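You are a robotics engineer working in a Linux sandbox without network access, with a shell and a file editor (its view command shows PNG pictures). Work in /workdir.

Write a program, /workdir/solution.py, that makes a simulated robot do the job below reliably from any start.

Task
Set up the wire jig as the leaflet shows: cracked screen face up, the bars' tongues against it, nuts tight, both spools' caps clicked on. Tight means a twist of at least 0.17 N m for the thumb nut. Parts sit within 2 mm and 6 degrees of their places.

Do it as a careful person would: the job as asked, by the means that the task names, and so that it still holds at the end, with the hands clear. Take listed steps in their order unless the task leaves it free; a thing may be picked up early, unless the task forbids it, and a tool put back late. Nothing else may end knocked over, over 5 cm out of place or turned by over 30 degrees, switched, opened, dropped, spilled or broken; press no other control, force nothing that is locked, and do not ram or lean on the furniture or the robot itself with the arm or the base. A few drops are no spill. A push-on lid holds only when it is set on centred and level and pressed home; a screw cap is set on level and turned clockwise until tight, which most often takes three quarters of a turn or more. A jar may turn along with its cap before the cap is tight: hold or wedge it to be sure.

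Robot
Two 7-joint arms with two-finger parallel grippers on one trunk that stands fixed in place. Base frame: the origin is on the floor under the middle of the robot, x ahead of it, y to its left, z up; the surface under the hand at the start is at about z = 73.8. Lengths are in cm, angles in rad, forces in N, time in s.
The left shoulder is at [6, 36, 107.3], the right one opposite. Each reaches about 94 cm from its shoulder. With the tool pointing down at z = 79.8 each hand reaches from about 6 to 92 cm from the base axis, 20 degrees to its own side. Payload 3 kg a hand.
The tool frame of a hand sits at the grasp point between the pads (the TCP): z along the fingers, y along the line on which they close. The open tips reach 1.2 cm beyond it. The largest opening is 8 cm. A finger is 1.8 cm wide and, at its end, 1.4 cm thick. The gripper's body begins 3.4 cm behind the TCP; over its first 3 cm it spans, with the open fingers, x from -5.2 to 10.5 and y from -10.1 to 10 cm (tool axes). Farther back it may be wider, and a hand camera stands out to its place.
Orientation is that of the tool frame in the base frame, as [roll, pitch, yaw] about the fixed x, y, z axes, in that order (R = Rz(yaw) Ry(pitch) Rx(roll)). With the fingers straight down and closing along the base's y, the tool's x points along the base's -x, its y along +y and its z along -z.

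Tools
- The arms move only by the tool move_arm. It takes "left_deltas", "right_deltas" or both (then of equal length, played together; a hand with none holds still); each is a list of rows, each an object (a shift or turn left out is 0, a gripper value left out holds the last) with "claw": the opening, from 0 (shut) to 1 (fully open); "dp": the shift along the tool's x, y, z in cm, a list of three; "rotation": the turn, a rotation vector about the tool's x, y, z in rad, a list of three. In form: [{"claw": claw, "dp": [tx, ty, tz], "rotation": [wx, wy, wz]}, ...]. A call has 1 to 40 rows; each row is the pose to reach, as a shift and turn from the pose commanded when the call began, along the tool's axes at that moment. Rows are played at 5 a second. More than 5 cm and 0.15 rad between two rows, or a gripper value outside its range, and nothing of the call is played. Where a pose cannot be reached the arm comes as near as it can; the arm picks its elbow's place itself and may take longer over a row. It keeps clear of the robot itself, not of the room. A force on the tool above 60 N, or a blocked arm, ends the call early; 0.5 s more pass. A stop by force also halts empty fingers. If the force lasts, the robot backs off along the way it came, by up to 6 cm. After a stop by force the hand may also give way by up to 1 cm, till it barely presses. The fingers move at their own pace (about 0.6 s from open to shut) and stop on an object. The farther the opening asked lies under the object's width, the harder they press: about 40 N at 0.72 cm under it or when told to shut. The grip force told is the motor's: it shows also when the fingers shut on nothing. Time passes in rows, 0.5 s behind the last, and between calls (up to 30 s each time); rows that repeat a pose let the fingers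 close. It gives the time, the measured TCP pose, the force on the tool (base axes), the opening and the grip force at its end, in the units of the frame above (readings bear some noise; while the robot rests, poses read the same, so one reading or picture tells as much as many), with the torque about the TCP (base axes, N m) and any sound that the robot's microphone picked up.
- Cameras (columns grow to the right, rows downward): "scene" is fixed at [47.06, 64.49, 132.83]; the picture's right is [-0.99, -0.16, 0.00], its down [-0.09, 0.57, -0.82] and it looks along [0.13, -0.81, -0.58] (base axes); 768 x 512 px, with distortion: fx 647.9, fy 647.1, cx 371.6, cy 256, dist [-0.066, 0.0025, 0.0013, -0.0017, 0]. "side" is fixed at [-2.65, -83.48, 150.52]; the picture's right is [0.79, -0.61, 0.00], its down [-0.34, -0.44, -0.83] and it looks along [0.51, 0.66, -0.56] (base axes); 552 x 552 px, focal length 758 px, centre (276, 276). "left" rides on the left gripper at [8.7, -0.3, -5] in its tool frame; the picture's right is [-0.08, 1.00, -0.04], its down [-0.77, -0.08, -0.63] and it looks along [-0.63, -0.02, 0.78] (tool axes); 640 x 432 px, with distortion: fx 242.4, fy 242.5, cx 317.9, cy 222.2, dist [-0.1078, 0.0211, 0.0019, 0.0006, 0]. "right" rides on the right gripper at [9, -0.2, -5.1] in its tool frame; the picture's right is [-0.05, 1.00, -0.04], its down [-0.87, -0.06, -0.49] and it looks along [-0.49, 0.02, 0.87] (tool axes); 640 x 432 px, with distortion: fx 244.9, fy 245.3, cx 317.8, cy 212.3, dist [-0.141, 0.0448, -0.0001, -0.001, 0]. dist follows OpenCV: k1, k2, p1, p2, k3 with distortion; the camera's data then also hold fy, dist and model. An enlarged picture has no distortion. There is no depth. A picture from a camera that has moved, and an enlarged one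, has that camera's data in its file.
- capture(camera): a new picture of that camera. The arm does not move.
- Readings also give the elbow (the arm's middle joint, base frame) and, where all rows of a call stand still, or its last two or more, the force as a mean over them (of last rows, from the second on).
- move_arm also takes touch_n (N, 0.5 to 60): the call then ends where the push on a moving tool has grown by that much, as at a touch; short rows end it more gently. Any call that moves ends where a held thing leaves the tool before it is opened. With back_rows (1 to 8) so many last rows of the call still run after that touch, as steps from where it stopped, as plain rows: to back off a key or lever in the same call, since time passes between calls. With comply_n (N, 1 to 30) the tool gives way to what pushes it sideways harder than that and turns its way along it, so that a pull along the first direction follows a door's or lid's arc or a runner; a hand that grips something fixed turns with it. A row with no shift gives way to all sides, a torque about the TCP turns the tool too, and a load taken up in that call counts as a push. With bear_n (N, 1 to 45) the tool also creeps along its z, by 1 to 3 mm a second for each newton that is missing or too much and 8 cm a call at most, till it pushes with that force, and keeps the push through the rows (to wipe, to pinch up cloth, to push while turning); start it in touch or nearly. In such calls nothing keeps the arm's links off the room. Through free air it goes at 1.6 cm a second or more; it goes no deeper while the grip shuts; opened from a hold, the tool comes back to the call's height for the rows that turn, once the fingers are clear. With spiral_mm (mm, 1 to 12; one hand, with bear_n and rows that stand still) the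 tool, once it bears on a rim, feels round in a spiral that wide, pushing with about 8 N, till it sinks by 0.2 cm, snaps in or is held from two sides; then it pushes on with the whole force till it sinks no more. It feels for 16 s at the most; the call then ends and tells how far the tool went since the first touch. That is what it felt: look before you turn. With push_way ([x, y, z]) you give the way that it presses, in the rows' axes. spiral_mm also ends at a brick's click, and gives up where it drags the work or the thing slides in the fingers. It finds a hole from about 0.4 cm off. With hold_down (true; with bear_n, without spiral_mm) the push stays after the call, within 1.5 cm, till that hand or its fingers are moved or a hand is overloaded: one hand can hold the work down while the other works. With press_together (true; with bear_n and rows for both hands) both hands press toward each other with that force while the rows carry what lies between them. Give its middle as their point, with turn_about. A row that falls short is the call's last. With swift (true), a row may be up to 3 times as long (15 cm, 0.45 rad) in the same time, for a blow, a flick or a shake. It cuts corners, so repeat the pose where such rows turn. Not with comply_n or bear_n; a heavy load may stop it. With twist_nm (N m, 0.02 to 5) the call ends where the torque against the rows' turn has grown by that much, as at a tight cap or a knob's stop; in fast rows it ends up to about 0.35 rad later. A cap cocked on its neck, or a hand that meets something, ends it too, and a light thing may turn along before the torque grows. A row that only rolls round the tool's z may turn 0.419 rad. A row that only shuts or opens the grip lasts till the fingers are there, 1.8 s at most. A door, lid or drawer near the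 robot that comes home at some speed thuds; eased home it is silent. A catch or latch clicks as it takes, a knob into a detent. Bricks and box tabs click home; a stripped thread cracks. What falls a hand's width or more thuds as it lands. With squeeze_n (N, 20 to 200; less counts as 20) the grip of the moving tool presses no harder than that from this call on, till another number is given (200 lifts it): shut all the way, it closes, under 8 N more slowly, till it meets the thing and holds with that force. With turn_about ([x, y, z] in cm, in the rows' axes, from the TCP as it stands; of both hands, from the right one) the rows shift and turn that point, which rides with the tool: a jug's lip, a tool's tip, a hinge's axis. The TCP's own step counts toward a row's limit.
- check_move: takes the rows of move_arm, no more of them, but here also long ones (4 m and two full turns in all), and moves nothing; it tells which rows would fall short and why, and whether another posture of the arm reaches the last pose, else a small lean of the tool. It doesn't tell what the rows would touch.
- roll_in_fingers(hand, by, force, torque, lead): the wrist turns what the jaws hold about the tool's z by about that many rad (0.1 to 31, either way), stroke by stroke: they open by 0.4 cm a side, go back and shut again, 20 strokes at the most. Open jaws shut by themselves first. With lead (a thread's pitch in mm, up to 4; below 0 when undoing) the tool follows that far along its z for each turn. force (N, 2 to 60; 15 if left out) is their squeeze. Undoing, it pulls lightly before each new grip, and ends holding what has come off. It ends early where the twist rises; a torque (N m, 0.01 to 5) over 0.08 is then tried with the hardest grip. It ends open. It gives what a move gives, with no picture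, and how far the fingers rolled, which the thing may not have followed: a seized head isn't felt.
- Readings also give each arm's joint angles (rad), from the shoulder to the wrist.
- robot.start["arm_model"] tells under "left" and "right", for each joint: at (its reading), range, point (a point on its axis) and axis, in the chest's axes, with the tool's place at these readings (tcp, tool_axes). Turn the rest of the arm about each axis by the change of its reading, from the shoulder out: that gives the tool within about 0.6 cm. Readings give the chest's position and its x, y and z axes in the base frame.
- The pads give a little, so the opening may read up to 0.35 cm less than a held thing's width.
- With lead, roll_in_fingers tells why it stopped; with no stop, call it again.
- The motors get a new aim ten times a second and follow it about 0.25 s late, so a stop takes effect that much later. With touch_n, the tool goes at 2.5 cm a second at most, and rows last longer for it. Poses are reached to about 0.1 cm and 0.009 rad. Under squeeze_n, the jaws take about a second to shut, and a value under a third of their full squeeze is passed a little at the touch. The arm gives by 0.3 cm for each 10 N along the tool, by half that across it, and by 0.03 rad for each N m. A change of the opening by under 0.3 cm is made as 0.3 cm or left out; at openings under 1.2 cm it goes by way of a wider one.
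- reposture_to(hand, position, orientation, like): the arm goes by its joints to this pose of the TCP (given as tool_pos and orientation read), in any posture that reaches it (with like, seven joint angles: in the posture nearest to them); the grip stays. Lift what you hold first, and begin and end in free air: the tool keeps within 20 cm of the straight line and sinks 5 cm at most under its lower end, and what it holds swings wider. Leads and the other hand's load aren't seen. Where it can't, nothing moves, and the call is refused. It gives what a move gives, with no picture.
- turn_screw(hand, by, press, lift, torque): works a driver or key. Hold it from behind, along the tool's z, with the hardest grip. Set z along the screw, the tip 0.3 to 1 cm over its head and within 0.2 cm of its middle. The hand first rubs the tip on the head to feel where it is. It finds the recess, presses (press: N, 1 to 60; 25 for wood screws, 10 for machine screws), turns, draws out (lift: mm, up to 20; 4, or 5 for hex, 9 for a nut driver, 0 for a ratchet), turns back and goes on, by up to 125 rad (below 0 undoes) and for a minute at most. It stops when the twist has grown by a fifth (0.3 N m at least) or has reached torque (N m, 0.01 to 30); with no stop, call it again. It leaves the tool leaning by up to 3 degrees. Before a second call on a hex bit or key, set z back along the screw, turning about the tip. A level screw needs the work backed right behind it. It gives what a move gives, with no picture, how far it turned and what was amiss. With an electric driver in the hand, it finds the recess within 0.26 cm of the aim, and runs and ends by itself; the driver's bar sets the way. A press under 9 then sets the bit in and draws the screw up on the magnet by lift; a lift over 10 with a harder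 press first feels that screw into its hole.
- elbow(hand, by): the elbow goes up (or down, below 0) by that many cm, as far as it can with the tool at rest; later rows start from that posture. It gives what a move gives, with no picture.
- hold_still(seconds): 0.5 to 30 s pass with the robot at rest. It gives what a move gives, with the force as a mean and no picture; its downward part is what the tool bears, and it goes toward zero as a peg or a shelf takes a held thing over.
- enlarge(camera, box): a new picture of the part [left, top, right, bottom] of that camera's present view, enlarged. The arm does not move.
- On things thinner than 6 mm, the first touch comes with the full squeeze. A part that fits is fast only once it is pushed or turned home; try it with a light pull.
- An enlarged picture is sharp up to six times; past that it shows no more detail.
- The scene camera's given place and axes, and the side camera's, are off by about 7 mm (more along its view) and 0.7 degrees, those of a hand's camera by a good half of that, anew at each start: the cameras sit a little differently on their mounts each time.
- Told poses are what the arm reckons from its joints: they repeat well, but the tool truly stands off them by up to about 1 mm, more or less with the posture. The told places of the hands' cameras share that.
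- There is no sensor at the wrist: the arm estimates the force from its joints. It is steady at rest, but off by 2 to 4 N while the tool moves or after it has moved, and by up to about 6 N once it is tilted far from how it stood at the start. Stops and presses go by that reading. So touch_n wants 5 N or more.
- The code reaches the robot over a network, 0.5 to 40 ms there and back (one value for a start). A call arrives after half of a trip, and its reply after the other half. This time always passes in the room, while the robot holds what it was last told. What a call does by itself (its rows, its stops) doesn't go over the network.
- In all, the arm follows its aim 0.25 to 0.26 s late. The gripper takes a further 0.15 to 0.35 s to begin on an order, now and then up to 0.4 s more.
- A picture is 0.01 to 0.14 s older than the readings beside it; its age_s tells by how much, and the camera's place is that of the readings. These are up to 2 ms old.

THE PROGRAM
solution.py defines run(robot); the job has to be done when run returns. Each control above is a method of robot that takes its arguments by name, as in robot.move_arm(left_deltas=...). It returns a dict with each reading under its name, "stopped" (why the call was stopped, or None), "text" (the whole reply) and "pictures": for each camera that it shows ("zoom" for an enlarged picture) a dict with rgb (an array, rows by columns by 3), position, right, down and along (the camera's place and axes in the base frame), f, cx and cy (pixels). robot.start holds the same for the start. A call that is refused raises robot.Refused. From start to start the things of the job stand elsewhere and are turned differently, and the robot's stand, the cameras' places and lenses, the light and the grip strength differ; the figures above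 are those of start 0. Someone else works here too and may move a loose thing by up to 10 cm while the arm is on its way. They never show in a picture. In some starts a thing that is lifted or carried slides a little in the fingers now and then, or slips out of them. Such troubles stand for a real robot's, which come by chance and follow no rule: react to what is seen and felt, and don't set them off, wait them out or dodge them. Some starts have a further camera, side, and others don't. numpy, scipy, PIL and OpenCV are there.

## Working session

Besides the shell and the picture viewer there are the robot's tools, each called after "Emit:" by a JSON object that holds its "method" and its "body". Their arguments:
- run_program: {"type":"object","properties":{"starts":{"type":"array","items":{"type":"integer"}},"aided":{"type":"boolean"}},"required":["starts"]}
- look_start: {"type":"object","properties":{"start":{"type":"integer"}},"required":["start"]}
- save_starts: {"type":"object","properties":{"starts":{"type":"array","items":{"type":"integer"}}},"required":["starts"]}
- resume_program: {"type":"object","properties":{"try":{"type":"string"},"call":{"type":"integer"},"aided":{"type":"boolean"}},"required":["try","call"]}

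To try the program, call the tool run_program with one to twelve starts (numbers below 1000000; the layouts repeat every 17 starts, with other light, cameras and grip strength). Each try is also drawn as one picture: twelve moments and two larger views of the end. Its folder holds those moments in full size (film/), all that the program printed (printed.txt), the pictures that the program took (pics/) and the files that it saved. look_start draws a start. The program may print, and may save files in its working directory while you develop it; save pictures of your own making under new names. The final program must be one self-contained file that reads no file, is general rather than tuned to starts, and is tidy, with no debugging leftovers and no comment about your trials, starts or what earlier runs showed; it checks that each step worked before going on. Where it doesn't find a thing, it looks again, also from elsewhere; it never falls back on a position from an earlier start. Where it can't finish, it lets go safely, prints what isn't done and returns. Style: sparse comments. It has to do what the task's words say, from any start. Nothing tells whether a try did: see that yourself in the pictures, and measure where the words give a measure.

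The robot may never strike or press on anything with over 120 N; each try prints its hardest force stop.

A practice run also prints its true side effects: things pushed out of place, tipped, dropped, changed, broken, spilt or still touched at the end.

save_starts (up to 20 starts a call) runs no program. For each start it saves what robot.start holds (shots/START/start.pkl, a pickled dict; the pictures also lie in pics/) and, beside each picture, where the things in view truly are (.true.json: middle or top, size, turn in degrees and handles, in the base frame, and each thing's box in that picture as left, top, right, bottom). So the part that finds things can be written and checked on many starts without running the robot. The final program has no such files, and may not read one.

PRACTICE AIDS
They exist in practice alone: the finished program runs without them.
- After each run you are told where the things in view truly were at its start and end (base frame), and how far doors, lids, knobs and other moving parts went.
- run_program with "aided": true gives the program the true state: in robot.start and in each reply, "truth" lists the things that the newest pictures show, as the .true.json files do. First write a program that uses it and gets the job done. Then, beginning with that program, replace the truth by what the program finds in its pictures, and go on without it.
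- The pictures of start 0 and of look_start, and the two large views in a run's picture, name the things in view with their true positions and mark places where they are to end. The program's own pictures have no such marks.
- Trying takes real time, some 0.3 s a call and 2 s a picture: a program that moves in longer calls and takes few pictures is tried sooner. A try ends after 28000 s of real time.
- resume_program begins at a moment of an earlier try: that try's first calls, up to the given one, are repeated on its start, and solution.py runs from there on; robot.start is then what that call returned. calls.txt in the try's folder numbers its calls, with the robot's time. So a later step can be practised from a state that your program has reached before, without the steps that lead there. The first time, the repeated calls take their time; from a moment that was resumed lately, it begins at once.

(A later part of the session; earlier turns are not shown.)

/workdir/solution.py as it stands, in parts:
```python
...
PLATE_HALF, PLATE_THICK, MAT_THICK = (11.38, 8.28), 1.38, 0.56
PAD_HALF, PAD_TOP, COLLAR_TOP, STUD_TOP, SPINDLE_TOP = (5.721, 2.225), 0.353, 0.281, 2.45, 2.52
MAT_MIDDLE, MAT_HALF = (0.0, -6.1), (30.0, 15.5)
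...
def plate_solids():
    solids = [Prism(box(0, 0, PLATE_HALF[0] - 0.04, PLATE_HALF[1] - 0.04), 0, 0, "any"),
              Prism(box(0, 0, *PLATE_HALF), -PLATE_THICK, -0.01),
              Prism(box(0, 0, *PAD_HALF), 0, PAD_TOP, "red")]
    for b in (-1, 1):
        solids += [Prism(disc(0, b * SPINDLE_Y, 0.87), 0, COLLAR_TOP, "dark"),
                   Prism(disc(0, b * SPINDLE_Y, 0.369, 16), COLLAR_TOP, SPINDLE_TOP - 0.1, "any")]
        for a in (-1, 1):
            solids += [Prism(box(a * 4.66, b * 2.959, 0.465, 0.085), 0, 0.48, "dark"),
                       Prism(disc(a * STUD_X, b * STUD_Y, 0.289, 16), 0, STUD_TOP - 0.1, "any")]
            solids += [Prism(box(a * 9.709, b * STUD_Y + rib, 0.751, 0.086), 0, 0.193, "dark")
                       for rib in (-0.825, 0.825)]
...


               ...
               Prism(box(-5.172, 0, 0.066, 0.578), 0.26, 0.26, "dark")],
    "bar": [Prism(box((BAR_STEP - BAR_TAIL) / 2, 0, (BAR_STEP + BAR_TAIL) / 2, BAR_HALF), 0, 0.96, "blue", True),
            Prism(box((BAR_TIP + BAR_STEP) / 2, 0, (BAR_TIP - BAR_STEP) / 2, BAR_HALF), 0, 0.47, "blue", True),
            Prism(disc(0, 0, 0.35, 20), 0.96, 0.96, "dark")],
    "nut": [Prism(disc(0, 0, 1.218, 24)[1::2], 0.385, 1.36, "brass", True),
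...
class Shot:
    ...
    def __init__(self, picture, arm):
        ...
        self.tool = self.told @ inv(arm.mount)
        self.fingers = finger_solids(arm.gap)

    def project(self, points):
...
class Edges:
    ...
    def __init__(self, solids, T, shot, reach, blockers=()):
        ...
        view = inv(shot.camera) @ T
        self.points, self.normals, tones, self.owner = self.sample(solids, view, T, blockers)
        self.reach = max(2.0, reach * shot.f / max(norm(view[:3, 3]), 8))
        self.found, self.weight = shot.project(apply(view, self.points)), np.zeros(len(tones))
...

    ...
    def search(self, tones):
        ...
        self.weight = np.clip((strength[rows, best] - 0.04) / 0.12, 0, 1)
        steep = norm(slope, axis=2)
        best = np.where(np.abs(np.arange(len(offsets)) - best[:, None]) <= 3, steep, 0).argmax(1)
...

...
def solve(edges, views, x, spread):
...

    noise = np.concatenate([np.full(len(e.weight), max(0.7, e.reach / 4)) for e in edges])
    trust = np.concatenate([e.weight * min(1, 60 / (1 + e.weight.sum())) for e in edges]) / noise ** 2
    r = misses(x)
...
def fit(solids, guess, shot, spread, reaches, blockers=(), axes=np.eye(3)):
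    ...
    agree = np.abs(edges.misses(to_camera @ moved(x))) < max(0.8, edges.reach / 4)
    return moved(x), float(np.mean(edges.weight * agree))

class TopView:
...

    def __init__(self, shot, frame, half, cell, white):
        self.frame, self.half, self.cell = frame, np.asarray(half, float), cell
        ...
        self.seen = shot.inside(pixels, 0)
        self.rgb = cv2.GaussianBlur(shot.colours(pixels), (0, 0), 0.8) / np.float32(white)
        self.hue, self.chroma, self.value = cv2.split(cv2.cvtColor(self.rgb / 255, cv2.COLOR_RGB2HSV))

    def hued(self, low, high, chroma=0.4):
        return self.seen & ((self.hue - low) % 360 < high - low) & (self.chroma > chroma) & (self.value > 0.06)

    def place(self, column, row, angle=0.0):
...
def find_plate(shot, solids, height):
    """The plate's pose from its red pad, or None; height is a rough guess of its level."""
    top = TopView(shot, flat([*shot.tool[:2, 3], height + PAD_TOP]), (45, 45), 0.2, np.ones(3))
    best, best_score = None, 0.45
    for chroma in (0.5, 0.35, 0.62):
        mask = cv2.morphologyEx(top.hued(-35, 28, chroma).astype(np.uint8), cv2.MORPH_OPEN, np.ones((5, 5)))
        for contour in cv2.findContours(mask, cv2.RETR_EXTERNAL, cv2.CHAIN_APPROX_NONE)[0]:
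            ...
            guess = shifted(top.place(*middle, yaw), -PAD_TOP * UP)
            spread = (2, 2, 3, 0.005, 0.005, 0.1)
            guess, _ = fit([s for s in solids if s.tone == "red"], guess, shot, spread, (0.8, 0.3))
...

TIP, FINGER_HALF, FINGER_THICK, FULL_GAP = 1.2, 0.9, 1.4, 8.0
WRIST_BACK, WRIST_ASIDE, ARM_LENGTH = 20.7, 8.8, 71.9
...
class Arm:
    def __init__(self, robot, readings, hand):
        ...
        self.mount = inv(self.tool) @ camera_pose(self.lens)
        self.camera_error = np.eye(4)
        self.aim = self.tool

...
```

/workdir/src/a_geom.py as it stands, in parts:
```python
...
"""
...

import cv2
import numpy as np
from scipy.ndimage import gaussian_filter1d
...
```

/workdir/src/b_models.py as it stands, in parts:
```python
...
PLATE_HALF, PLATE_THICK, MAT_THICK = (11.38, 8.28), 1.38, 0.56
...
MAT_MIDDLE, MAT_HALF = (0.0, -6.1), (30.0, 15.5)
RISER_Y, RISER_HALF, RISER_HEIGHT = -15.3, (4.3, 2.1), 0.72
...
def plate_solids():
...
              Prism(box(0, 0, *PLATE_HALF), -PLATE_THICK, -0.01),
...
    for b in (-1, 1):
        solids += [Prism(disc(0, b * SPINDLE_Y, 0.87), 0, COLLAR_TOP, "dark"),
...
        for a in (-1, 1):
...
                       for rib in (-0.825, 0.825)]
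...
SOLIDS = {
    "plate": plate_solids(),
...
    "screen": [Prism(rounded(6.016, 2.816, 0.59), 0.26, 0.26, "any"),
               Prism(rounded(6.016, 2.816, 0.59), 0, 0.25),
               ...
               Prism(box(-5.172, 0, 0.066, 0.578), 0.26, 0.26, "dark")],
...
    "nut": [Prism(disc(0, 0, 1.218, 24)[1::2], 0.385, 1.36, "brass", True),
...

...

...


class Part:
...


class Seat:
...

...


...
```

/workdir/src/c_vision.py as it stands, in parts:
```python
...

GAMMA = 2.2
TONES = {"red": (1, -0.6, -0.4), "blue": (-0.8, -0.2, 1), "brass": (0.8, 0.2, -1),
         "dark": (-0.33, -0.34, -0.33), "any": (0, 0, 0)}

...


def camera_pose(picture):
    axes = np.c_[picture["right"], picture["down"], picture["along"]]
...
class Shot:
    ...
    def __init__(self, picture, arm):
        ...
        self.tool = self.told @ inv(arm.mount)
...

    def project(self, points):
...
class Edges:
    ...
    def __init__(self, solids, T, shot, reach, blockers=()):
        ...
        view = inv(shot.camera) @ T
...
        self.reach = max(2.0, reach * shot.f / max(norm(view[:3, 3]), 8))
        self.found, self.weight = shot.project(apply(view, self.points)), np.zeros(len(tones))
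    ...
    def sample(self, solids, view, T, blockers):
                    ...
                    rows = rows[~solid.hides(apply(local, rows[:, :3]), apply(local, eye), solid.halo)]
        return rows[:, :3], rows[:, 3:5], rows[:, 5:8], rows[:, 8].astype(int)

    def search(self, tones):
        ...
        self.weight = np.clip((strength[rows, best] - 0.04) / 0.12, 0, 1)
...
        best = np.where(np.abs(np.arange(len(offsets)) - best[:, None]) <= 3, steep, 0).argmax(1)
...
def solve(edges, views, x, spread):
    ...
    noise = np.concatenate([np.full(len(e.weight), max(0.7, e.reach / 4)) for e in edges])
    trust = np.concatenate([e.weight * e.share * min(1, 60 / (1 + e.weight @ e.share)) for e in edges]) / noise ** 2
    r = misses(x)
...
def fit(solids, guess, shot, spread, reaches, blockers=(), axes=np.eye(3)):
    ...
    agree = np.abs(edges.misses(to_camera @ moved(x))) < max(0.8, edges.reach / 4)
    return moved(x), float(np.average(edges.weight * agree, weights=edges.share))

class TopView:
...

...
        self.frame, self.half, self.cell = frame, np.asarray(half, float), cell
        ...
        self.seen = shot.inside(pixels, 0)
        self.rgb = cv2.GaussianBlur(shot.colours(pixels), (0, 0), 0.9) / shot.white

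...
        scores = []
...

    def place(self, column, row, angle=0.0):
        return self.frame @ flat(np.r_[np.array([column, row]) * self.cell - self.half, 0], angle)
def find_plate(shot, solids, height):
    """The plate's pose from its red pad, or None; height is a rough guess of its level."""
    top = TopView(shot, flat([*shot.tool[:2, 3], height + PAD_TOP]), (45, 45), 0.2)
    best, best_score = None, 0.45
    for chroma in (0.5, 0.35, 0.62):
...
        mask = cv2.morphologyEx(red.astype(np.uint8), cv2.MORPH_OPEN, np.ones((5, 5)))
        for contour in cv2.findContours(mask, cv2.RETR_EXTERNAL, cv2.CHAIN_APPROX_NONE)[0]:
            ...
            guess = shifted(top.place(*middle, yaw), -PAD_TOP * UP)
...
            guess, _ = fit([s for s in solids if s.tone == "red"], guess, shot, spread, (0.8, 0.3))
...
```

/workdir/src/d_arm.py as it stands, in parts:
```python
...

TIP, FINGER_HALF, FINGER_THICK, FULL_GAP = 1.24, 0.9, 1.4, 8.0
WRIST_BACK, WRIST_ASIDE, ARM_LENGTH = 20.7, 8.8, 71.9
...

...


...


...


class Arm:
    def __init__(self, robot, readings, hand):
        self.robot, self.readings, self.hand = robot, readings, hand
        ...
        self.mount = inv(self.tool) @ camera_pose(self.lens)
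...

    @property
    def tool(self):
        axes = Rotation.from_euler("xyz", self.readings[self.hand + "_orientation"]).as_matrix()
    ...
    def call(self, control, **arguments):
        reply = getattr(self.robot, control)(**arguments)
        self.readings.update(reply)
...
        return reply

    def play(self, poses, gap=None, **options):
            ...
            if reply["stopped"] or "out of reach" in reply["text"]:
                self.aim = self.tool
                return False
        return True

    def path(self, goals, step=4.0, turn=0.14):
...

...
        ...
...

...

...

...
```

```bash
cd /workdir; python3 - <<'EOF'
import re
def sub(f,*pairs):
    s=open(f).read()
    for a,b in pairs:
        assert a in s,(f,a); s=s.replace(a,b)
    open(f,'w').write(s)
sub('src/b_models.py',
 ('(5.721, 2.225), 0.353, 0.281, 2.45, 2.52','(5.728, 2.234), 0.37, 0.29, 2.5, 2.56'),
 ('PLATE_HALF[0] - 0.04, PLATE_HALF[1] - 0.04','PLATE_HALF[0] - 0.02, PLATE_HALF[1] - 0.02'),
 ('0, PAD_TOP, "red")','0, PAD_TOP, "red", True)'),
 ('0.465, 0.085), 0, 0.48','0.465, 0.089), 0, 0.505'),
 ('0.289, 16','0.281, 16'),('0.369, 16','0.366, 16'),
 ('0.751, 0.086), 0, 0.193','0.751, 0.09), 0, 0.215'),
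 ('BAR_HALF), 0, 0.96, "blue"','BAR_HALF), 0, 0.95, "blue"'),('0.35, 20), 0.96, 0.96','0.355, 20), 0.95, 0.95'))
sub('src/c_vision.py',
 ('steep = norm(slope, axis=2)','steep = norm(gaussian_filter1d(profile ** GAMMA, 1.6, axis=1, order=1), axis=2)'),
 ('TONES = {','GAMMA = 2.2\nTONES = {'),
 ('''        self.points, self.normals, tones, self.owner = self.sample(solids, view, T, blockers)
''','''        self.points, self.normals, tones, owner = self.sample(solids, view, T, blockers)
        self.share = np.minimum(1, 100 / np.bincount(owner)[owner])
'''),
 ('rows[:, 5:8], rows[:, 8]','rows[:, 5:8], rows[:, 8].astype(int)'),
 ('e.weight * min(1, 60 / (1 + e.weight.sum()))','e.weight * e.share * min(1, 60 / (1 + e.weight @ e.share))'),
 ('float(np.mean(edges.weight * agree))','float(np.average(edges.weight * agree, weights=edges.share))'),
 ('''    def place(self, column''','''    def outlines(self, shapes, angles, threshold):
        """Poses at which the picture's edges follow these flat shapes, the best first."""
        levels = np.log(self.rgb + 15)
        slope = cv2.Sobel(levels, -1, 1, 0) + 1j * cv2.Sobel(levels, -1, 0, 1)
        field = self.seen * (slope ** 2).sum(2) / ((np.abs(slope) ** 2).sum(2) + 0.05)
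        half = int(max(norm(shape, axis=1).max() for shape in shapes) / self.cell) + 4
        runs = np.vstack([np.roll(shape, -1, 0) - shape for shape in shapes]) @ [1, 1j]
        marks = [(start + run * t, run) for start, run in zip(np.vstack(shapes) @ [1, 1j], runs)
                 for t in np.arange(0, 1, 0.5 * self.cell / abs(run))]
        scores = []
        for angle in angles:
            spots, ways = np.array(marks).T * np.exp(1j * angle)
            spots = np.round(spots / self.cell) + half * (1 + 1j)
            kernel = np.zeros((2 * half + 1,) * 2, complex)
            np.add.at(kernel, (spots.imag.astype(int), spots.real.astype(int)), -(ways / abs(ways)) ** 2)
            scores.append(sum(cv2.filter2D(part(field).astype(np.float32), -1, part(kernel) / len(marks))
                              for part in (np.real, np.imag)))
        best = np.max(scores, 0)
        rows, columns = np.nonzero((best == cv2.dilate(best, np.ones((11, 11)))) & (best > threshold))
        order = np.argsort(-best[rows, columns])
        return [self.place(c, r, angles[np.argmax([s[r, c] for s in scores])])
                for r, c in zip(rows[order], columns[order])]

    def place(self, column'''),
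 ('''        self.hue, self.chroma, self.value = cv2.split(cv2.cvtColor(self.rgb / 255, cv2.COLOR_RGB2HSV))

    def hued(self, low, high, chroma=0.4):
        return self.seen & ((self.hue - low) % 360 < high - low) & (self.chroma > chroma) & (self.value > 0.06)
''',''),
 ('def __init__(self, shot, frame, half, cell, white):','def __init__(self, shot, frame, half, cell):'),
 (', (0, 0), 0.8) / np.float32(white)',', (0, 0), 0.9) / shot.white'),
 ('(45, 45), 0.2, np.ones(3))','(45, 45), 0.2)'),
 ('mask = cv2.morphologyEx(top.hued(-35, 28, chroma).astype(np.uint8)','red = top.seen & hued(top.rgb, RED, chroma)\n        mask = cv2.morphologyEx(red.astype(np.uint8)'),
 ('''        self.fingers = finger_solids(arm.gap)
''','''        self.fingers, self.white = finger_solids(arm.gap), arm.white
'''),
 ('''def camera_pose(''','''def hued(rgb, hues, chroma):
    hsv = cv2.cvtColor(rgb / 255, cv2.COLOR_RGB2HSV)
    return ((hsv[..., 0] - hues[0]) % 360 <= hues[1] - hues[0]) & (hsv[..., 1] > chroma)


def camera_pose('''),
 ('spread = (2, 2, 3, 0.005, 0.005, 0.1)','spread = (2, 2, 3, 0.01, 0.01, 0.1)'))
sub('src/d_arm.py',
 ('TIP, FINGER_HALF, FINGER_THICK, FULL_GAP = 1.2,','TIP, FINGER_HALF, FINGER_THICK, FULL_GAP = 1.24,'),
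 ('''        self.camera_error = np.eye(4)
''','''        self.camera_error, self.white = np.eye(4), np.ones(3, np.float32)
'''),
 ('''class Arm:
''','''def lattice(xs, ys, zs):
    return np.array(np.meshgrid(xs, ys, zs)).reshape(3, -1).T


FINGER_POINTS = np.vstack([lattice(np.linspace(-0.6, 0.6, 4), np.linspace(0, FINGER_THICK, 5), [TIP]),
                           lattice(np.linspace(-0.9, 0.9, 5), np.linspace(0, FINGER_THICK, 5), [0.9, 0.2, -0.5]),
                           lattice(np.linspace(-1, 1, 5), [1.0, 1.5, 1.9], [-1.4]),
                           lattice(np.linspace(-1, 1, 5), [1.5, 2.0, 2.5], [-2.3])])
BODY_POINTS = np.vstack([lattice(np.linspace(-2, 2, 7), np.linspace(-10.2, 10.2, 35), [-3.4]),
                         lattice([-3.2, 3.2], np.linspace(-10.4, 10.4, 9), [-7, -10]),
                         lattice(np.linspace(-5.3, -2.6, 5), np.linspace(-1.8, 1.8, 7), [-4.0]),
                         lattice(np.linspace(7.5, 11.5, 7), np.linspace(-2, 2, 7), [-4.3]),
                         lattice([-6, 6], [-6, 6], [-13, -20, -27])])


def hand_points(gap):
    finger = FINGER_POINTS + [0, gap / 2, 0]
    return np.vstack([finger, finger * [1, -1, 1], BODY_POINTS])


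class Arm:
'''),
 ('''    def miss(self, goal):''','''    def settle(self, goal, within=0.04):
        """Reaches the goal closely. The arm skips tiny steps, so each try comes by a detour."""
        self.move(goal, step=1.5)
        for _ in range(4):
            if norm(self.miss(goal)[:2]) < within:
                break
            self.move(shifted(goal, (0.25, 0.25, 0.25)), goal)

    def feel(self, goal, force=8.0, step=0.2):
        """Goes toward the goal until a touch; returns how far above it the tool stopped."""
        self.play(self.path([goal], step), touch_n=force)
        return self.miss(goal)[2]

    def set_gap(self, gap, **options):
        self.play([self.aim] * 2, gap, **options)

    def miss(self, goal):'''),
 ('''        lens = self.lens
''','''        if self.moved:
            self.call("hold_still", seconds=0.5)
        lens = self.lens
'''),
 ('''        self.readings.update(reply)
''','''        self.readings.update(reply)
        self.moved = control != "hold_still"
'''),
 ('''        self.aim = self.tool

    @property
    def tool''','''        self.aim, self.moved = self.tool, False

    @property
    def tool'''))
s=open('src/b_models.py').read().rstrip('\n')+'''

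RED, BRASS, BLUE = (-35, 28), (29, 72), (185, 255)

# grip: fingertip height over the part's foot; flats: turn between grips; symmetry: turn that looks alike.
Kind = namedtuple("Kind", "name hues width height radius grip flats symmetry")
SCREEN = Kind("screen", None, 5.63, 0.26, 6.5, -0.12, 180, 360)
BAR = Kind("bar", BLUE, 1.34, 0.95, 2.9, 0.36, 180, 360)
NUT = Kind("nut", BRASS, 2.353, 1.36, 1.22, 0.55, 30, 30)
SPOOL = Kind("spool", None, 4.08, 1.26, 2.04, 0.12, 15, 15)
CAP = Kind("cap", RED, 1.55, 1.55, 0.78, 0.45, 15, 15)
KINDS = (SCREEN, BAR, NUT, SPOOL, CAP)


class Part:
    def __init__(self, kind, place, score=1.0):
        self.kind, self.pose, self.score = kind, place, score


class Seat:
    """Where a part belongs, in the plate's frame; lead_in is the post's length above it."""

    def __init__(self, kind, label, position, yaw, top, scale):
        self.kind, self.label = kind, f"{label} {kind.name}"
        self.pose = flat(scale * np.array(position), yaw)
        self.lead_in = scale * (top - position[2])
        self.filled = self.done = False


def seats_in_order(scale):
    studs = [(f"{row} {end}", a * STUD_X, b * STUD_Y) for end, a in (("left", -1), ("right", 1))
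             for row, b in (("far", 1), ("near", -1))]
    spindles = [("far", SPINDLE_Y), ("near", -SPINDLE_Y)]
    seats = [(SCREEN, "cracked", (0, 0, PAD_TOP), 0, 0.6)]
    seats += [(BAR, label, (x, y, 0), np.pi * (x > 0), STUD_TOP) for label, x, y in studs]
    seats += [(NUT, label, (x, y, BAR.height), 0, STUD_TOP) for label, x, y in studs]
    seats += [(SPOOL, label, (0, y, COLLAR_TOP), 0, SPINDLE_TOP) for label, y in spindles]
    seats += [(CAP, label, (0, y, CAP_SEAT), 0, SPINDLE_TOP) for label, y in spindles]
    return [Seat(*seat, scale) for seat in seats]


'''
s=s.replace('MAT_MIDDLE,','CAP_SEAT = 1.6\nMAT_MIDDLE,',1)
open('src/b_models.py','w').write(s)
sub('src/a_geom.py',('import cv2\n','from collections import namedtuple\n\nimport cv2\n'))
EOF
cat > tools/sub.py <<'EOF'
def sub(f,*pairs):
    f='/workdir/src/'+f; s=open(f).read()
    for a,b in pairs:
        assert s.count(a)>=1,(f,a); s=s.replace(a,b)
    open(f,'w').write(s)
EOF
mkdir -p old; mv src/e[0-9].py src/exp_base.py src/x1.py old/
cat > src/e_scene.py <<'EOF'
# ---------------------------------------------------------------- what is known of the bench

class Bench:
    """The plate, the seats and the loose parts, as last seen."""

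    def __init__(self, plate, scale):
        self.plate, self.scale = plate, scale
        self.mat = shifted(plate, -PLATE_THICK * scale * UP)
        self.solids = {name: [s.scaled(scale) for s in solids] for name, solids in SOLIDS.items()}
        self.seats = seats_in_order(scale)
        self.loose = []

    def place_of(self, seat):
        return self.plate @ seat.pose

    def fitted(self, but=None):
        return [(self.place_of(s), self.solids[s.kind.name]) for s in self.seats if s.filled and s is not but]

    def things(self, but=None):
        loose = [(p.pose, self.solids[p.kind.name]) for p in self.loose if p is not but]
        return [(self.mat, self.solids["mat"]), (self.plate, self.solids["plate"]), *self.fitted(but), *loose]

    def corners(self, kind, place, margin):
        points = np.vstack([s.corners for s in self.solids[kind.name]])
        return apply(place, lattice(*np.c_[points.min(0) - margin, points.max(0) + margin]))

    def levels(self, position, margin):
        """The heights of what a part near this position may be lying on."""
        def over(frame, middle, half, margin):
            return (np.abs(apply(inv(frame), position)[:2] / self.scale - middle) < np.add(half, margin)).all()

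        on_plate, on_mat = (self.plate, (0, 0), PLATE_HALF), (self.mat, MAT_MIDDLE, MAT_HALF)
        options = [(0, over(*on_mat, margin) and not over(*on_plate, -margin)),
                   (-MAT_THICK, not over(*on_mat, -margin)),
                   (RISER_HEIGHT, over(self.mat, (0, RISER_Y), RISER_HALF, margin)),
                   (PLATE_THICK, over(*on_plate, margin)),
                   (PLATE_THICK + PAD_TOP + SCREEN.height * self.seats[0].filled,
                    over(self.plate, (0, 0), PAD_HALF, margin + 0.6))]
        return [self.mat[2, 3] + self.scale * level for level, possible in options if possible]

    def has_colour(self, shot, kind, place):
        solid = self.solids[kind.name][0]
        middle = solid.corners.mean(0)
        if kind is SCREEN:
            bezel, display = (self.sampled(shot, place, self.scale * lattice([-x, x], [-1.5, 1.5], [kind.height]))
                              for x in (5.2, 3.8))
            return bezel.mean() > max(70, display.mean() - 5)
        rgb = self.sampled(shot, place, middle + 0.6 * (solid.corners - middle))
        if kind is SPOOL:
            return hued(rgb, (0, 360), 0.3).mean() < 0.3 and np.median(rgb) < 170
        return hued(rgb, kind.hues, 0.25).mean() > 0.5

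    @staticmethod
    def sampled(shot, place, points):
        return shot.colours(shot.pixels(apply(place, points))[None]) / shot.white

    def measure(self, shot, kind, guess, reach=0.4, tilt=0.1, blockers=()):
        """A part near the guess, fitted to the shot."""
        turn = 0.2 if kind.symmetry > 15 else 1e-3
        spread = (0.5, 0.5, 0.15, tilt, tilt, turn)
        blockers = [(self.plate, self.solids["plate"]), *blockers]
        place, score = fit(self.solids[kind.name], guess, shot, spread,
                           (reach, reach, reach / 2, 0.1, 0.06), blockers)
        return Part(kind, place, score if self.has_colour(shot, kind, place) else 0.0)

    def guesses(self, shot, kind, area, half):
        """For each spot that looks like the part's top face, the poses that it may have."""
        height = kind.height * self.scale
        shapes = [s.corners[len(s.corners) // 2:, :2] for s in self.solids[kind.name]
                  if s.tone and s.corners[-1, 2] > height - 0.25]
        angles = {SCREEN: np.arange(0, 180, 3), BAR: np.arange(0, 360, 10)}.get(kind, np.zeros(1)) * DEG
        top = TopView(shot, shifted(area, (height + RISER_HEIGHT * (kind is SCREEN)) * UP),
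                      np.add(half, kind.radius), 0.2 if kind is SCREEN else 0.1)
        eye = shot.camera[:3, 3]
        spots = [s for s in top.outlines(shapes, angles, 0.25)
                 if self.has_colour(shot, kind, shifted(s, -height * UP))]
        for spot in spots[:3 if kind is SCREEN else 8]:
            ray = (spot[:3, 3] - eye) / (spot[2, 3] - eye[2])
            turns = {SCREEN: (0, 180), BAR: (0, 180), NUT: (0, 15)}.get(kind, (0,))
            yield [flat(eye + ray * (level + height - eye[2]) - height * UP, yaw_of(spot) + turn * DEG)
                   for level in self.levels(spot[:3, 3], 1.0) for turn in turns]

    def scan(self, shot, area, half):
        """Renews the loose parts in an area of the mat's plane from a shot of it."""
        def in_view(part):
            within = (np.abs(apply(inv(area), part.pose[:3, 3])[:2]) < half).all()
            return within and shot.inside(shot.pixels(self.corners(part.kind, part.pose, 0)), 0).all()

        found = []
        for kind in KINDS:
            if all(s.filled for s in self.seats if s.kind is kind):
                continue
            for guesses in self.guesses(shot, kind, area, half):
                found += [self.measure(shot, kind, guess) for guess in guesses]
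        found = sorted((p for p in found if p.score > 0.55 and in_view(p)), key=lambda p: -p.score)
        taken = [(s.kind, self.place_of(s)) for s in self.seats if s.filled]
        parts, self.loose = found + [p for p in self.loose if not in_view(p)], []
        for part in parts:
            if all(kind is not part.kind or norm((place - part.pose)[:2, 3]) > 0.85 * kind.width
                   for kind, place in taken):
                self.loose.append(part)
                taken.append((part.kind, part.pose))


EOF
python3 - <<'EOF'
import sys; sys.path.insert(0,'/workdir/tools')
from sub import sub
sub('b_models.py',('''    "plate": plate_solids(),
''','''    "plate": plate_solids(),
    "mat": [Prism(box(*MAT_MIDDLE, *MAT_HALF), -MAT_THICK, 0), Prism(box(0, 0, 99, 99), -9, -MAT_THICK),
            Prism(box(0, RISER_Y, *RISER_HALF), 0, RISER_HEIGHT)],
'''))
EOF
cat > tmp/t.py <<'EOF'
exec(open('tools/lib.py').read())
sys.path.insert(0,'tools'); from truths import things
np.set_printoptions(suppress=True,linewidth=200)
NM={'screen':'cracked screen','bar':'clamp bar','nut':'thumb nut','spool':'wire spool','cap':'spindle cap'}
for st,board in ((4,60.7),(11,60.5),(14,60.5),(15,59.8)):
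    try: L=pickle.load(open(f'runs/009_start{st}/log.pkl','rb'))
    except Exception: continue
    B=None; t0=time.time()
    for h in('left','right'):
        C=[l for l in L if l['tag'] in('cal','first') and l['hand']==h]; S=[shot_of(l) for l in C]
        for s in S: s.white=np.ones(3,'f4')
        t=[l for l in L if l['tag']=='touch' and l['hand']==h][0]
        sol=SOLIDS['plate']; Ps=[find_plate(s,sol,75.8) for s in S]; P0=flat([*Ps[1][:2,3],t['z'][2]-TIP],yaw_of(Ps[1]))
        def parts(x): return nudged(np.eye(4),x[:6]), nudged(P0,np.r_[x[6:9],0,0,x[9]]), 1+x[10]
        def views(x):
            E,P,s=parts(x); return [inv(q.told@E)@P@np.diag([s,s,s,1]) for q in S]
        edges=[Edges(sol,P,s,.1) for P,s in zip(Ps,S)]; x=np.zeros(11)
        for r in (60,20,6,3,3):
            for e in edges: e.reach=r
            x=solve(edges,views,x,[.3]*3+[.01]*3+[3,3,.01,.1,.1])
        E,P,sc=parts(x)
        w=np.median(np.vstack([s.colours(s.pixels(apply(Q,lattice([-4,-2,2,4,6],[-5,5,7],[0])))[None])[0] for s,Q in zip(S,Ps)]),0); w/=w.mean()
        print(st,h,np.round(x[:6],3),np.round(P[:3,3],2),'scale',round(sc,4),round(board/60,4),np.round([np.median(np.abs(e.misses(v))) for e,v in zip(edges,views(x))],2),w)
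        B=B or Bench(P,sc)
        for l in L:
            if l['tag']=='survey' and l['hand']==h:
                s=shot_of(l); s.white=w; s.camera=s.told@E
                B.scan(s,B.mat@pose([*l['xy'],0]),(16,11))
    T=things(st); o=[]
    for p in sorted(B.loose,key=lambda p:p.kind.name):
        c=apply(p.pose,[.56*(p.kind is BAR),0,p.kind.height/2]); t=min((t for t in T if t['name']==NM[p.kind.name]),key=lambda t:norm(c-t['centre']))
        o.append(f"{p.kind.name} {p.score:.2f} e{norm(c-t['centre']):.2f} t{slope_of(p.pose)/DEG:.0f}"+(f" y{wrap(yaw_of(p.pose)-t['yaw']*DEG)/DEG:.0f}" if p.kind.symmetry>30 else ''))
    print(len(o),round(time.time()-t0),'s',' | '.join(o))
EOF
python3 tmp/t.py
```

```text
4 left [-0.095  0.018 -1.206  0.002 -0.006 -0.005] [72.48 -7.21 76.63] scale 1.0127 1.0117 [0.2  0.19 1.47 0.53 0.39 0.35 2.89 0.22] [0.95949703 1.0160073  1.0244957 ]
4 right [-0.046  0.101 -0.129  0.003  0.005  0.002] [72.47 -7.16 76.6 ] scale 1.016 1.0117 [0.26 0.27 1.19 0.4  0.23 0.25 2.95 0.47] [0.90708977 1.0259929  1.0669173 ]
12 12 s bar 0.88 e0.28 t1 y-180 | bar 0.77 e0.19 t6 y179 | bar 0.76 e0.09 t11 y-178 | bar 1.00 e0.27 t4 y-180 | cap 0.94 e0.43 t1 | cap 0.95 e0.06 t1 | nut 0.87 e0.09 t0 | nut 0.87 e0.05 t1 | nut 0.86 e0.05 t1 | nut 0.85 e0.09 t1 | screen 1.00 e0.09 t1 y-90 | spool 0.79 e0.05 t2
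14 left [-0.078  0.115  0.183 -0.007 -0.004  0.002] [79.73 -1.42 75.48] scale 1.0053 1.0083 [0.31 0.33 0.34 0.38 0.44 0.25 0.78 0.34] [0.9856016  1.0262834  0.98811495]
14 right [ 0.486  0.109 -0.026  0.008  0.001 -0.006] [79.71 -1.45 75.38] scale 1.0068 1.0083 [0.44 0.28 0.2  0.29 0.63 0.19 0.51 0.34] [1.0319556 1.0140941 0.9539502]
13 12 s bar 0.87 e0.11 t2 y180 | bar 0.94 e0.63 t10 y-180 | bar 0.91 e0.25 t2 y-180 | bar 0.99 e0.17 t0 y-180 | cap 0.77 e0.06 t1 | cap 1.00 e0.04 t3 | nut 0.90 e0.07 t0 | nut 0.88 e0.05 t0 | nut 0.86 e0.06 t1 | nut 0.84 e0.07 t1 | screen 1.00 e0.03 t0 y-90 | spool 0.86 e0.03 t1 | spool 0.80 e0.13 t2
15 left [-0.02   0.414  0.356  0.004  0.006 -0.006] [76.85 13.89 75.81] scale 0.994 0.9967 [0.31 0.38 0.58 0.52 0.33 0.33 0.29 0.39] [0.9939338  0.98521036 1.0208559 ]
15 right [-0.354  0.001  0.004 -0.003  0.008 -0.   ] [76.84 13.99 75.99] scale 0.996 0.9967 [1.19 0.22 0.5  0.29 0.26 0.54 1.07 0.31] [0.9943443 0.9861194 1.0195364]
13 11 s bar 0.87 e0.31 t4 y-178 | bar 0.76 e0.32 t14 y179 | bar 0.68 e0.20 t10 y179 | bar 0.96 e0.30 t2 y-180 | cap 0.93 e0.05 t1 | cap 0.95 e0.13 t9 | nut 0.89 e0.11 t0 | nut 0.91 e0.09 t1 | nut 0.89 e0.08 t1 | nut 0.82 e0.06 t1 | screen 1.00 e0.23 t1 y-90 | spool 0.84 e0.12 t1 | spool 0.91 e0.10 t1
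```

```bash
cd /workdir && ls -R src tools old tmp | head -80 && wc -l src/* && cat src/a_geom.py src/b_models.py
```

```text
old:
e1.py
e2.py
e3.py
e4.py
e5.py
exp_base.py
x1.py

src:
a_geom.py
b_models.py
c_vision.py
d_arm.py
e_scene.py

tmp:
a.png
b.png
t.py
t2.py
t3.py

tools:
ba.py
lib.py
mont.py
sub.py
truths.py
  149 src/a_geom.py
   89 src/b_models.py
  208 src/c_vision.py
  168 src/d_arm.py
  104 src/e_scene.py
  718 total
"""Sets up the wire jig: screen, four bars, four nuts, two spools, two caps.

Lengths are in cm. A pose is a 4 x 4 matrix. Things are located by fitting the
edges of simple solid models to enlarged pictures of the hand cameras.
"""
from collections import namedtuple

import cv2
import numpy as np
from scipy.ndimage import gaussian_filter1d
from scipy.spatial.transform import Rotation

UP = np.array([0.0, 0.0, 1.0])
DOWN = np.diag([-1.0, 1.0, -1.0])
DEG = np.pi / 180
norm = np.linalg.norm
inv = np.linalg.inv


# ---------------------------------------------------------------- geometry

def rot(vector):
    return cv2.Rodrigues(np.array(vector, float))[0]


def rotvec(matrix):
    return Rotation.from_matrix(matrix[:3, :3]).as_rotvec()


def pose(position=(0, 0, 0), axes=np.eye(3)):
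    T = np.eye(4)
    T[:3, :3], T[:3, 3] = axes, position
    return T


def flat(position, yaw=0.0):
    return pose(position, rot([0, 0, yaw]))


def shifted(T, shift):
    return pose(shift) @ T


def nudged(T, change):
    return pose(T[:3, 3] + change[:3], rot(change[3:6]) @ T[:3, :3])


def apply(T, points):
    return np.asarray(points, float) @ T[:3, :3].T + T[:3, 3]


def unit(v):
    return v / np.maximum(norm(v, axis=-1, keepdims=True), 1e-9)


def wrap(angle, around=0.0, period=2 * np.pi):
    return around + (angle - around + period / 2) % period - period / 2


def yaw_of(T):
    return np.arctan2(T[1, 0], T[0, 0])


def slope_of(T):
    return np.arccos(np.clip(T[2, 2], -1, 1))


def swing(a, b):
    """The shortest rotation vector that takes direction a to b."""
    axis = np.cross(a, b)
    return unit(axis) * np.arctan2(norm(axis), np.dot(a, b))


def tool_axes(yaw, lean=(0.0, 0.0, 0.0)):
    """Fingers down, turned by yaw, then leaned by a level rotation vector."""
    return rot(lean) @ rot([0, 0, yaw]) @ DOWN


def yaw_and_lean(T):
    lean = swing(-UP, T[:3, 2])
    return yaw_of(rot(-lean) @ T[:3, :3] @ DOWN), lean


class Prism:
    """An upright convex solid. tone names how it stands out; None only hides."""

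    halo = 0.04

    def __init__(self, outline, low, high, tone=None, creases=False):
        outline = np.asarray(outline, float)
        n = len(outline)
        self.tone, self.creases, self.solid = tone, creases, high > low
        self.corners = np.vstack([np.c_[outline, np.full(n, z)] for z in (low, high)])
        run = np.roll(outline, -1, 0) - outline
        sides = unit(np.c_[run[:, 1], -run[:, 0], np.zeros(n)])
        self.normals = np.vstack([sides, -UP, UP])
        self.offsets = np.r_[(sides[:, :2] * outline).sum(1), -low, high]

    def scaled(self, scale):
        corners = self.corners * scale
        return Prism(corners[:len(corners) // 2, :2], corners[0, 2], corners[-1, 2], self.tone, self.creases)

    def distance(self, points):
        return (points @ self.normals.T - self.offsets).max(1).min()

    def edges(self, eye):
        """Rows of (corner, corner, is on the outline) for the edges that face the eye."""
        facing = self.normals @ eye > self.offsets
        side, bottom, top = facing[:-2], facing[-2], facing[-1]
        n = len(side)
        i = np.arange(n)
        j = (i + 1) % n
        if not self.solid:
            groups = [(i + n, j + n, np.full(n, top), 1)]
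        else:
            groups = [(i + n, j + n, side != top, 1), (i, j, side != bottom, 1),
                      (i, i + n, side != np.roll(side, 1), 1),
                      (i + n, j + n, side & top & self.creases, 0)]
        return np.vstack([np.c_[a[m], b[m], np.full(m.sum(), rim)] for a, b, m, rim in groups])

    def hides(self, points, eye, margin):
        start = points @ self.normals.T - self.offsets
        start[:, :-2] -= margin
        start[:, -2:] += 1e-3
        rate = (eye - points) @ self.normals.T
        t = -start / np.where(np.abs(rate) < 1e-9, 1e-9, rate)
        enters = np.where(rate < 0, t, 0).max(1).clip(0)
        return enters < np.where(rate >= 0, t, 1).min(1)


def box(x, y, half_x, half_y):
    return [x, y] + np.array([[-1, -1], [1, -1], [1, 1], [-1, 1]]) * [half_x, half_y]


def patch(T, half_x, half_y):
    return apply(T, np.c_[box(0, 0, half_x, half_y), np.zeros(4)])


def disc(x, y, radius, sides=32):
    a = np.arange(sides) * 2 * np.pi / sides
    return np.c_[x + radius * np.cos(a), y + radius * np.sin(a)]


def rounded(half_x, half_y, radius):
    arc = np.linspace(np.pi, 1.5 * np.pi, 6)
    return np.vstack([c + radius * np.c_[np.cos(arc + k * np.pi / 2), np.sin(arc + k * np.pi / 2)]
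                      for k, c in enumerate(box(0, 0, half_x - radius, half_y - radius))])


# ---------------------------------------------------------------- the things
# Sizes are nominal; the common scale of the kit is measured at each start.
# The plate's frame lies on its top face, x to the robot's right, y away from it.

STUD_X, STUD_Y, SPINDLE_Y = 8.932, 2.232, 6.013
PLATE_HALF, PLATE_THICK, MAT_THICK = (11.38, 8.28), 1.38, 0.56
PAD_HALF, PAD_TOP, COLLAR_TOP, STUD_TOP, SPINDLE_TOP = (5.728, 2.234), 0.37, 0.29, 2.5, 2.56
CAP_SEAT = 1.6
MAT_MIDDLE, MAT_HALF = (0.0, -6.1), (30.0, 15.5)
RISER_Y, RISER_HALF, RISER_HEIGHT = -15.3, (4.3, 2.1), 0.72
BAR_TAIL, BAR_STEP, BAR_TIP, BAR_HALF = 1.725, 1.525, 2.845, 0.67


def plate_solids():
    solids = [Prism(box(0, 0, PLATE_HALF[0] - 0.02, PLATE_HALF[1] - 0.02), 0, 0, "any"),
              Prism(box(0, 0, *PLATE_HALF), -PLATE_THICK, -0.01),
              Prism(box(0, 0, *PAD_HALF), 0, PAD_TOP, "red", True)]
    for b in (-1, 1):
        solids += [Prism(disc(0, b * SPINDLE_Y, 0.87), 0, COLLAR_TOP, "dark"),
                   Prism(disc(0, b * SPINDLE_Y, 0.366, 16), COLLAR_TOP, SPINDLE_TOP - 0.1, "any")]
        for a in (-1, 1):
            solids += [Prism(box(a * 4.66, b * 2.959, 0.465, 0.089), 0, 0.505, "dark"),
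                       Prism(disc(a * STUD_X, b * STUD_Y, 0.281, 16), 0, STUD_TOP - 0.1, "any")]
            solids += [Prism(box(a * 9.709, b * STUD_Y + rib, 0.751, 0.09), 0, 0.215, "dark")
                       for rib in (-0.825, 0.825)]
    return solids


SOLIDS = {
    "plate": plate_solids(),
    "mat": [Prism(box(*MAT_MIDDLE, *MAT_HALF), -MAT_THICK, 0), Prism(box(0, 0, 99, 99), -9, -MAT_THICK),
            Prism(box(0, RISER_Y, *RISER_HALF), 0, RISER_HEIGHT)],
    "screen": [Prism(rounded(6.016, 2.816, 0.59), 0.26, 0.26, "any"),
               Prism(rounded(6.016, 2.816, 0.59), 0, 0.25),
               Prism(box(0, 0, 4.424, 2.457), 0.26, 0.26, "dark"),
               Prism(box(-5.172, 0, 0.066, 0.578), 0.26, 0.26, "dark")],
    "bar": [Prism(box((BAR_STEP - BAR_TAIL) / 2, 0, (BAR_STEP + BAR_TAIL) / 2, BAR_HALF), 0, 0.95, "blue", True),
            Prism(box((BAR_TIP + BAR_STEP) / 2, 0, (BAR_TIP - BAR_STEP) / 2, BAR_HALF), 0, 0.51, "blue", True),
            Prism(disc(0, 0, 0.355, 20), 0.95, 0.95, "dark")],
    "nut": [Prism(disc(0, 0, 1.218, 24)[1::2], 0.385, 1.36, "brass", True),
            Prism(disc(0, 0, 0.319, 20), 1.36, 1.36, "dark")],
    "spool": [Prism(disc(0, 0, 2.04), 1.07, 1.26, "any", True),
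              Prism(disc(0, 0, 2.04), 0, 0.19, "any"),
              Prism(disc(0, 0, 1.85), 0.19, 1.07),
              Prism(disc(0, 0, 0.408, 20), 1.26, 1.26, "any")],
    "cap": [Prism(disc(0, 0, 0.776), 0, 1.353, "red", True),
            Prism(disc(0, 0, 0.57), 1.353, 1.55),
            Prism(disc(0, 0, 0.583), 1.553, 1.553, "any")],
}

RED, BRASS, BLUE = (-35, 28), (29, 72), (185, 255)

# grip: fingertip height over the part's foot; flats: turn between grips; symmetry: turn that looks alike.
Kind = namedtuple("Kind", "name hues width height radius grip flats symmetry")
SCREEN = Kind("screen", None, 5.63, 0.26, 6.5, -0.12, 180, 360)
BAR = Kind("bar", BLUE, 1.34, 0.95, 2.9, 0.36, 180, 360)
NUT = Kind("nut", BRASS, 2.353, 1.36, 1.22, 0.55, 30, 30)
SPOOL = Kind("spool", None, 4.08, 1.26, 2.04, 0.12, 15, 15)
CAP = Kind("cap", RED, 1.55, 1.55, 0.78, 0.45, 15, 15)
KINDS = (SCREEN, BAR, NUT, SPOOL, CAP)


class Part:
    def __init__(self, kind, place, score=1.0):
        self.kind, self.pose, self.score = kind, place, score


class Seat:
    """Where a part belongs, in the plate's frame; lead_in is the post's length above it."""

    def __init__(self, kind, label, position, yaw, top, scale):
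        self.kind, self.label = kind, f"{label} {kind.name}"
        self.pose = flat(scale * np.array(position), yaw)
        self.lead_in = scale * (top - position[2])
        self.filled = self.done = False


def seats_in_order(scale):
    studs = [(f"{row} {end}", a * STUD_X, b * STUD_Y) for end, a in (("left", -1), ("right", 1))
             for row, b in (("far", 1), ("near", -1))]
    spindles = [("far", SPINDLE_Y), ("near", -SPINDLE_Y)]
    seats = [(SCREEN, "cracked", (0, 0, PAD_TOP), 0, 0.6)]
    seats += [(BAR, label, (x, y, 0), np.pi * (x > 0), STUD_TOP) for label, x, y in studs]
    seats += [(NUT, label, (x, y, BAR.height), 0, STUD_TOP) for label, x, y in studs]
    seats += [(SPOOL, label, (0, y, COLLAR_TOP), 0, SPINDLE_TOP) for label, y in spindles]
    seats += [(CAP, label, (0, y, CAP_SEAT), 0, SPINDLE_TOP) for label, y in spindles]
    return [Seat(*seat, scale) for seat in seats]
```

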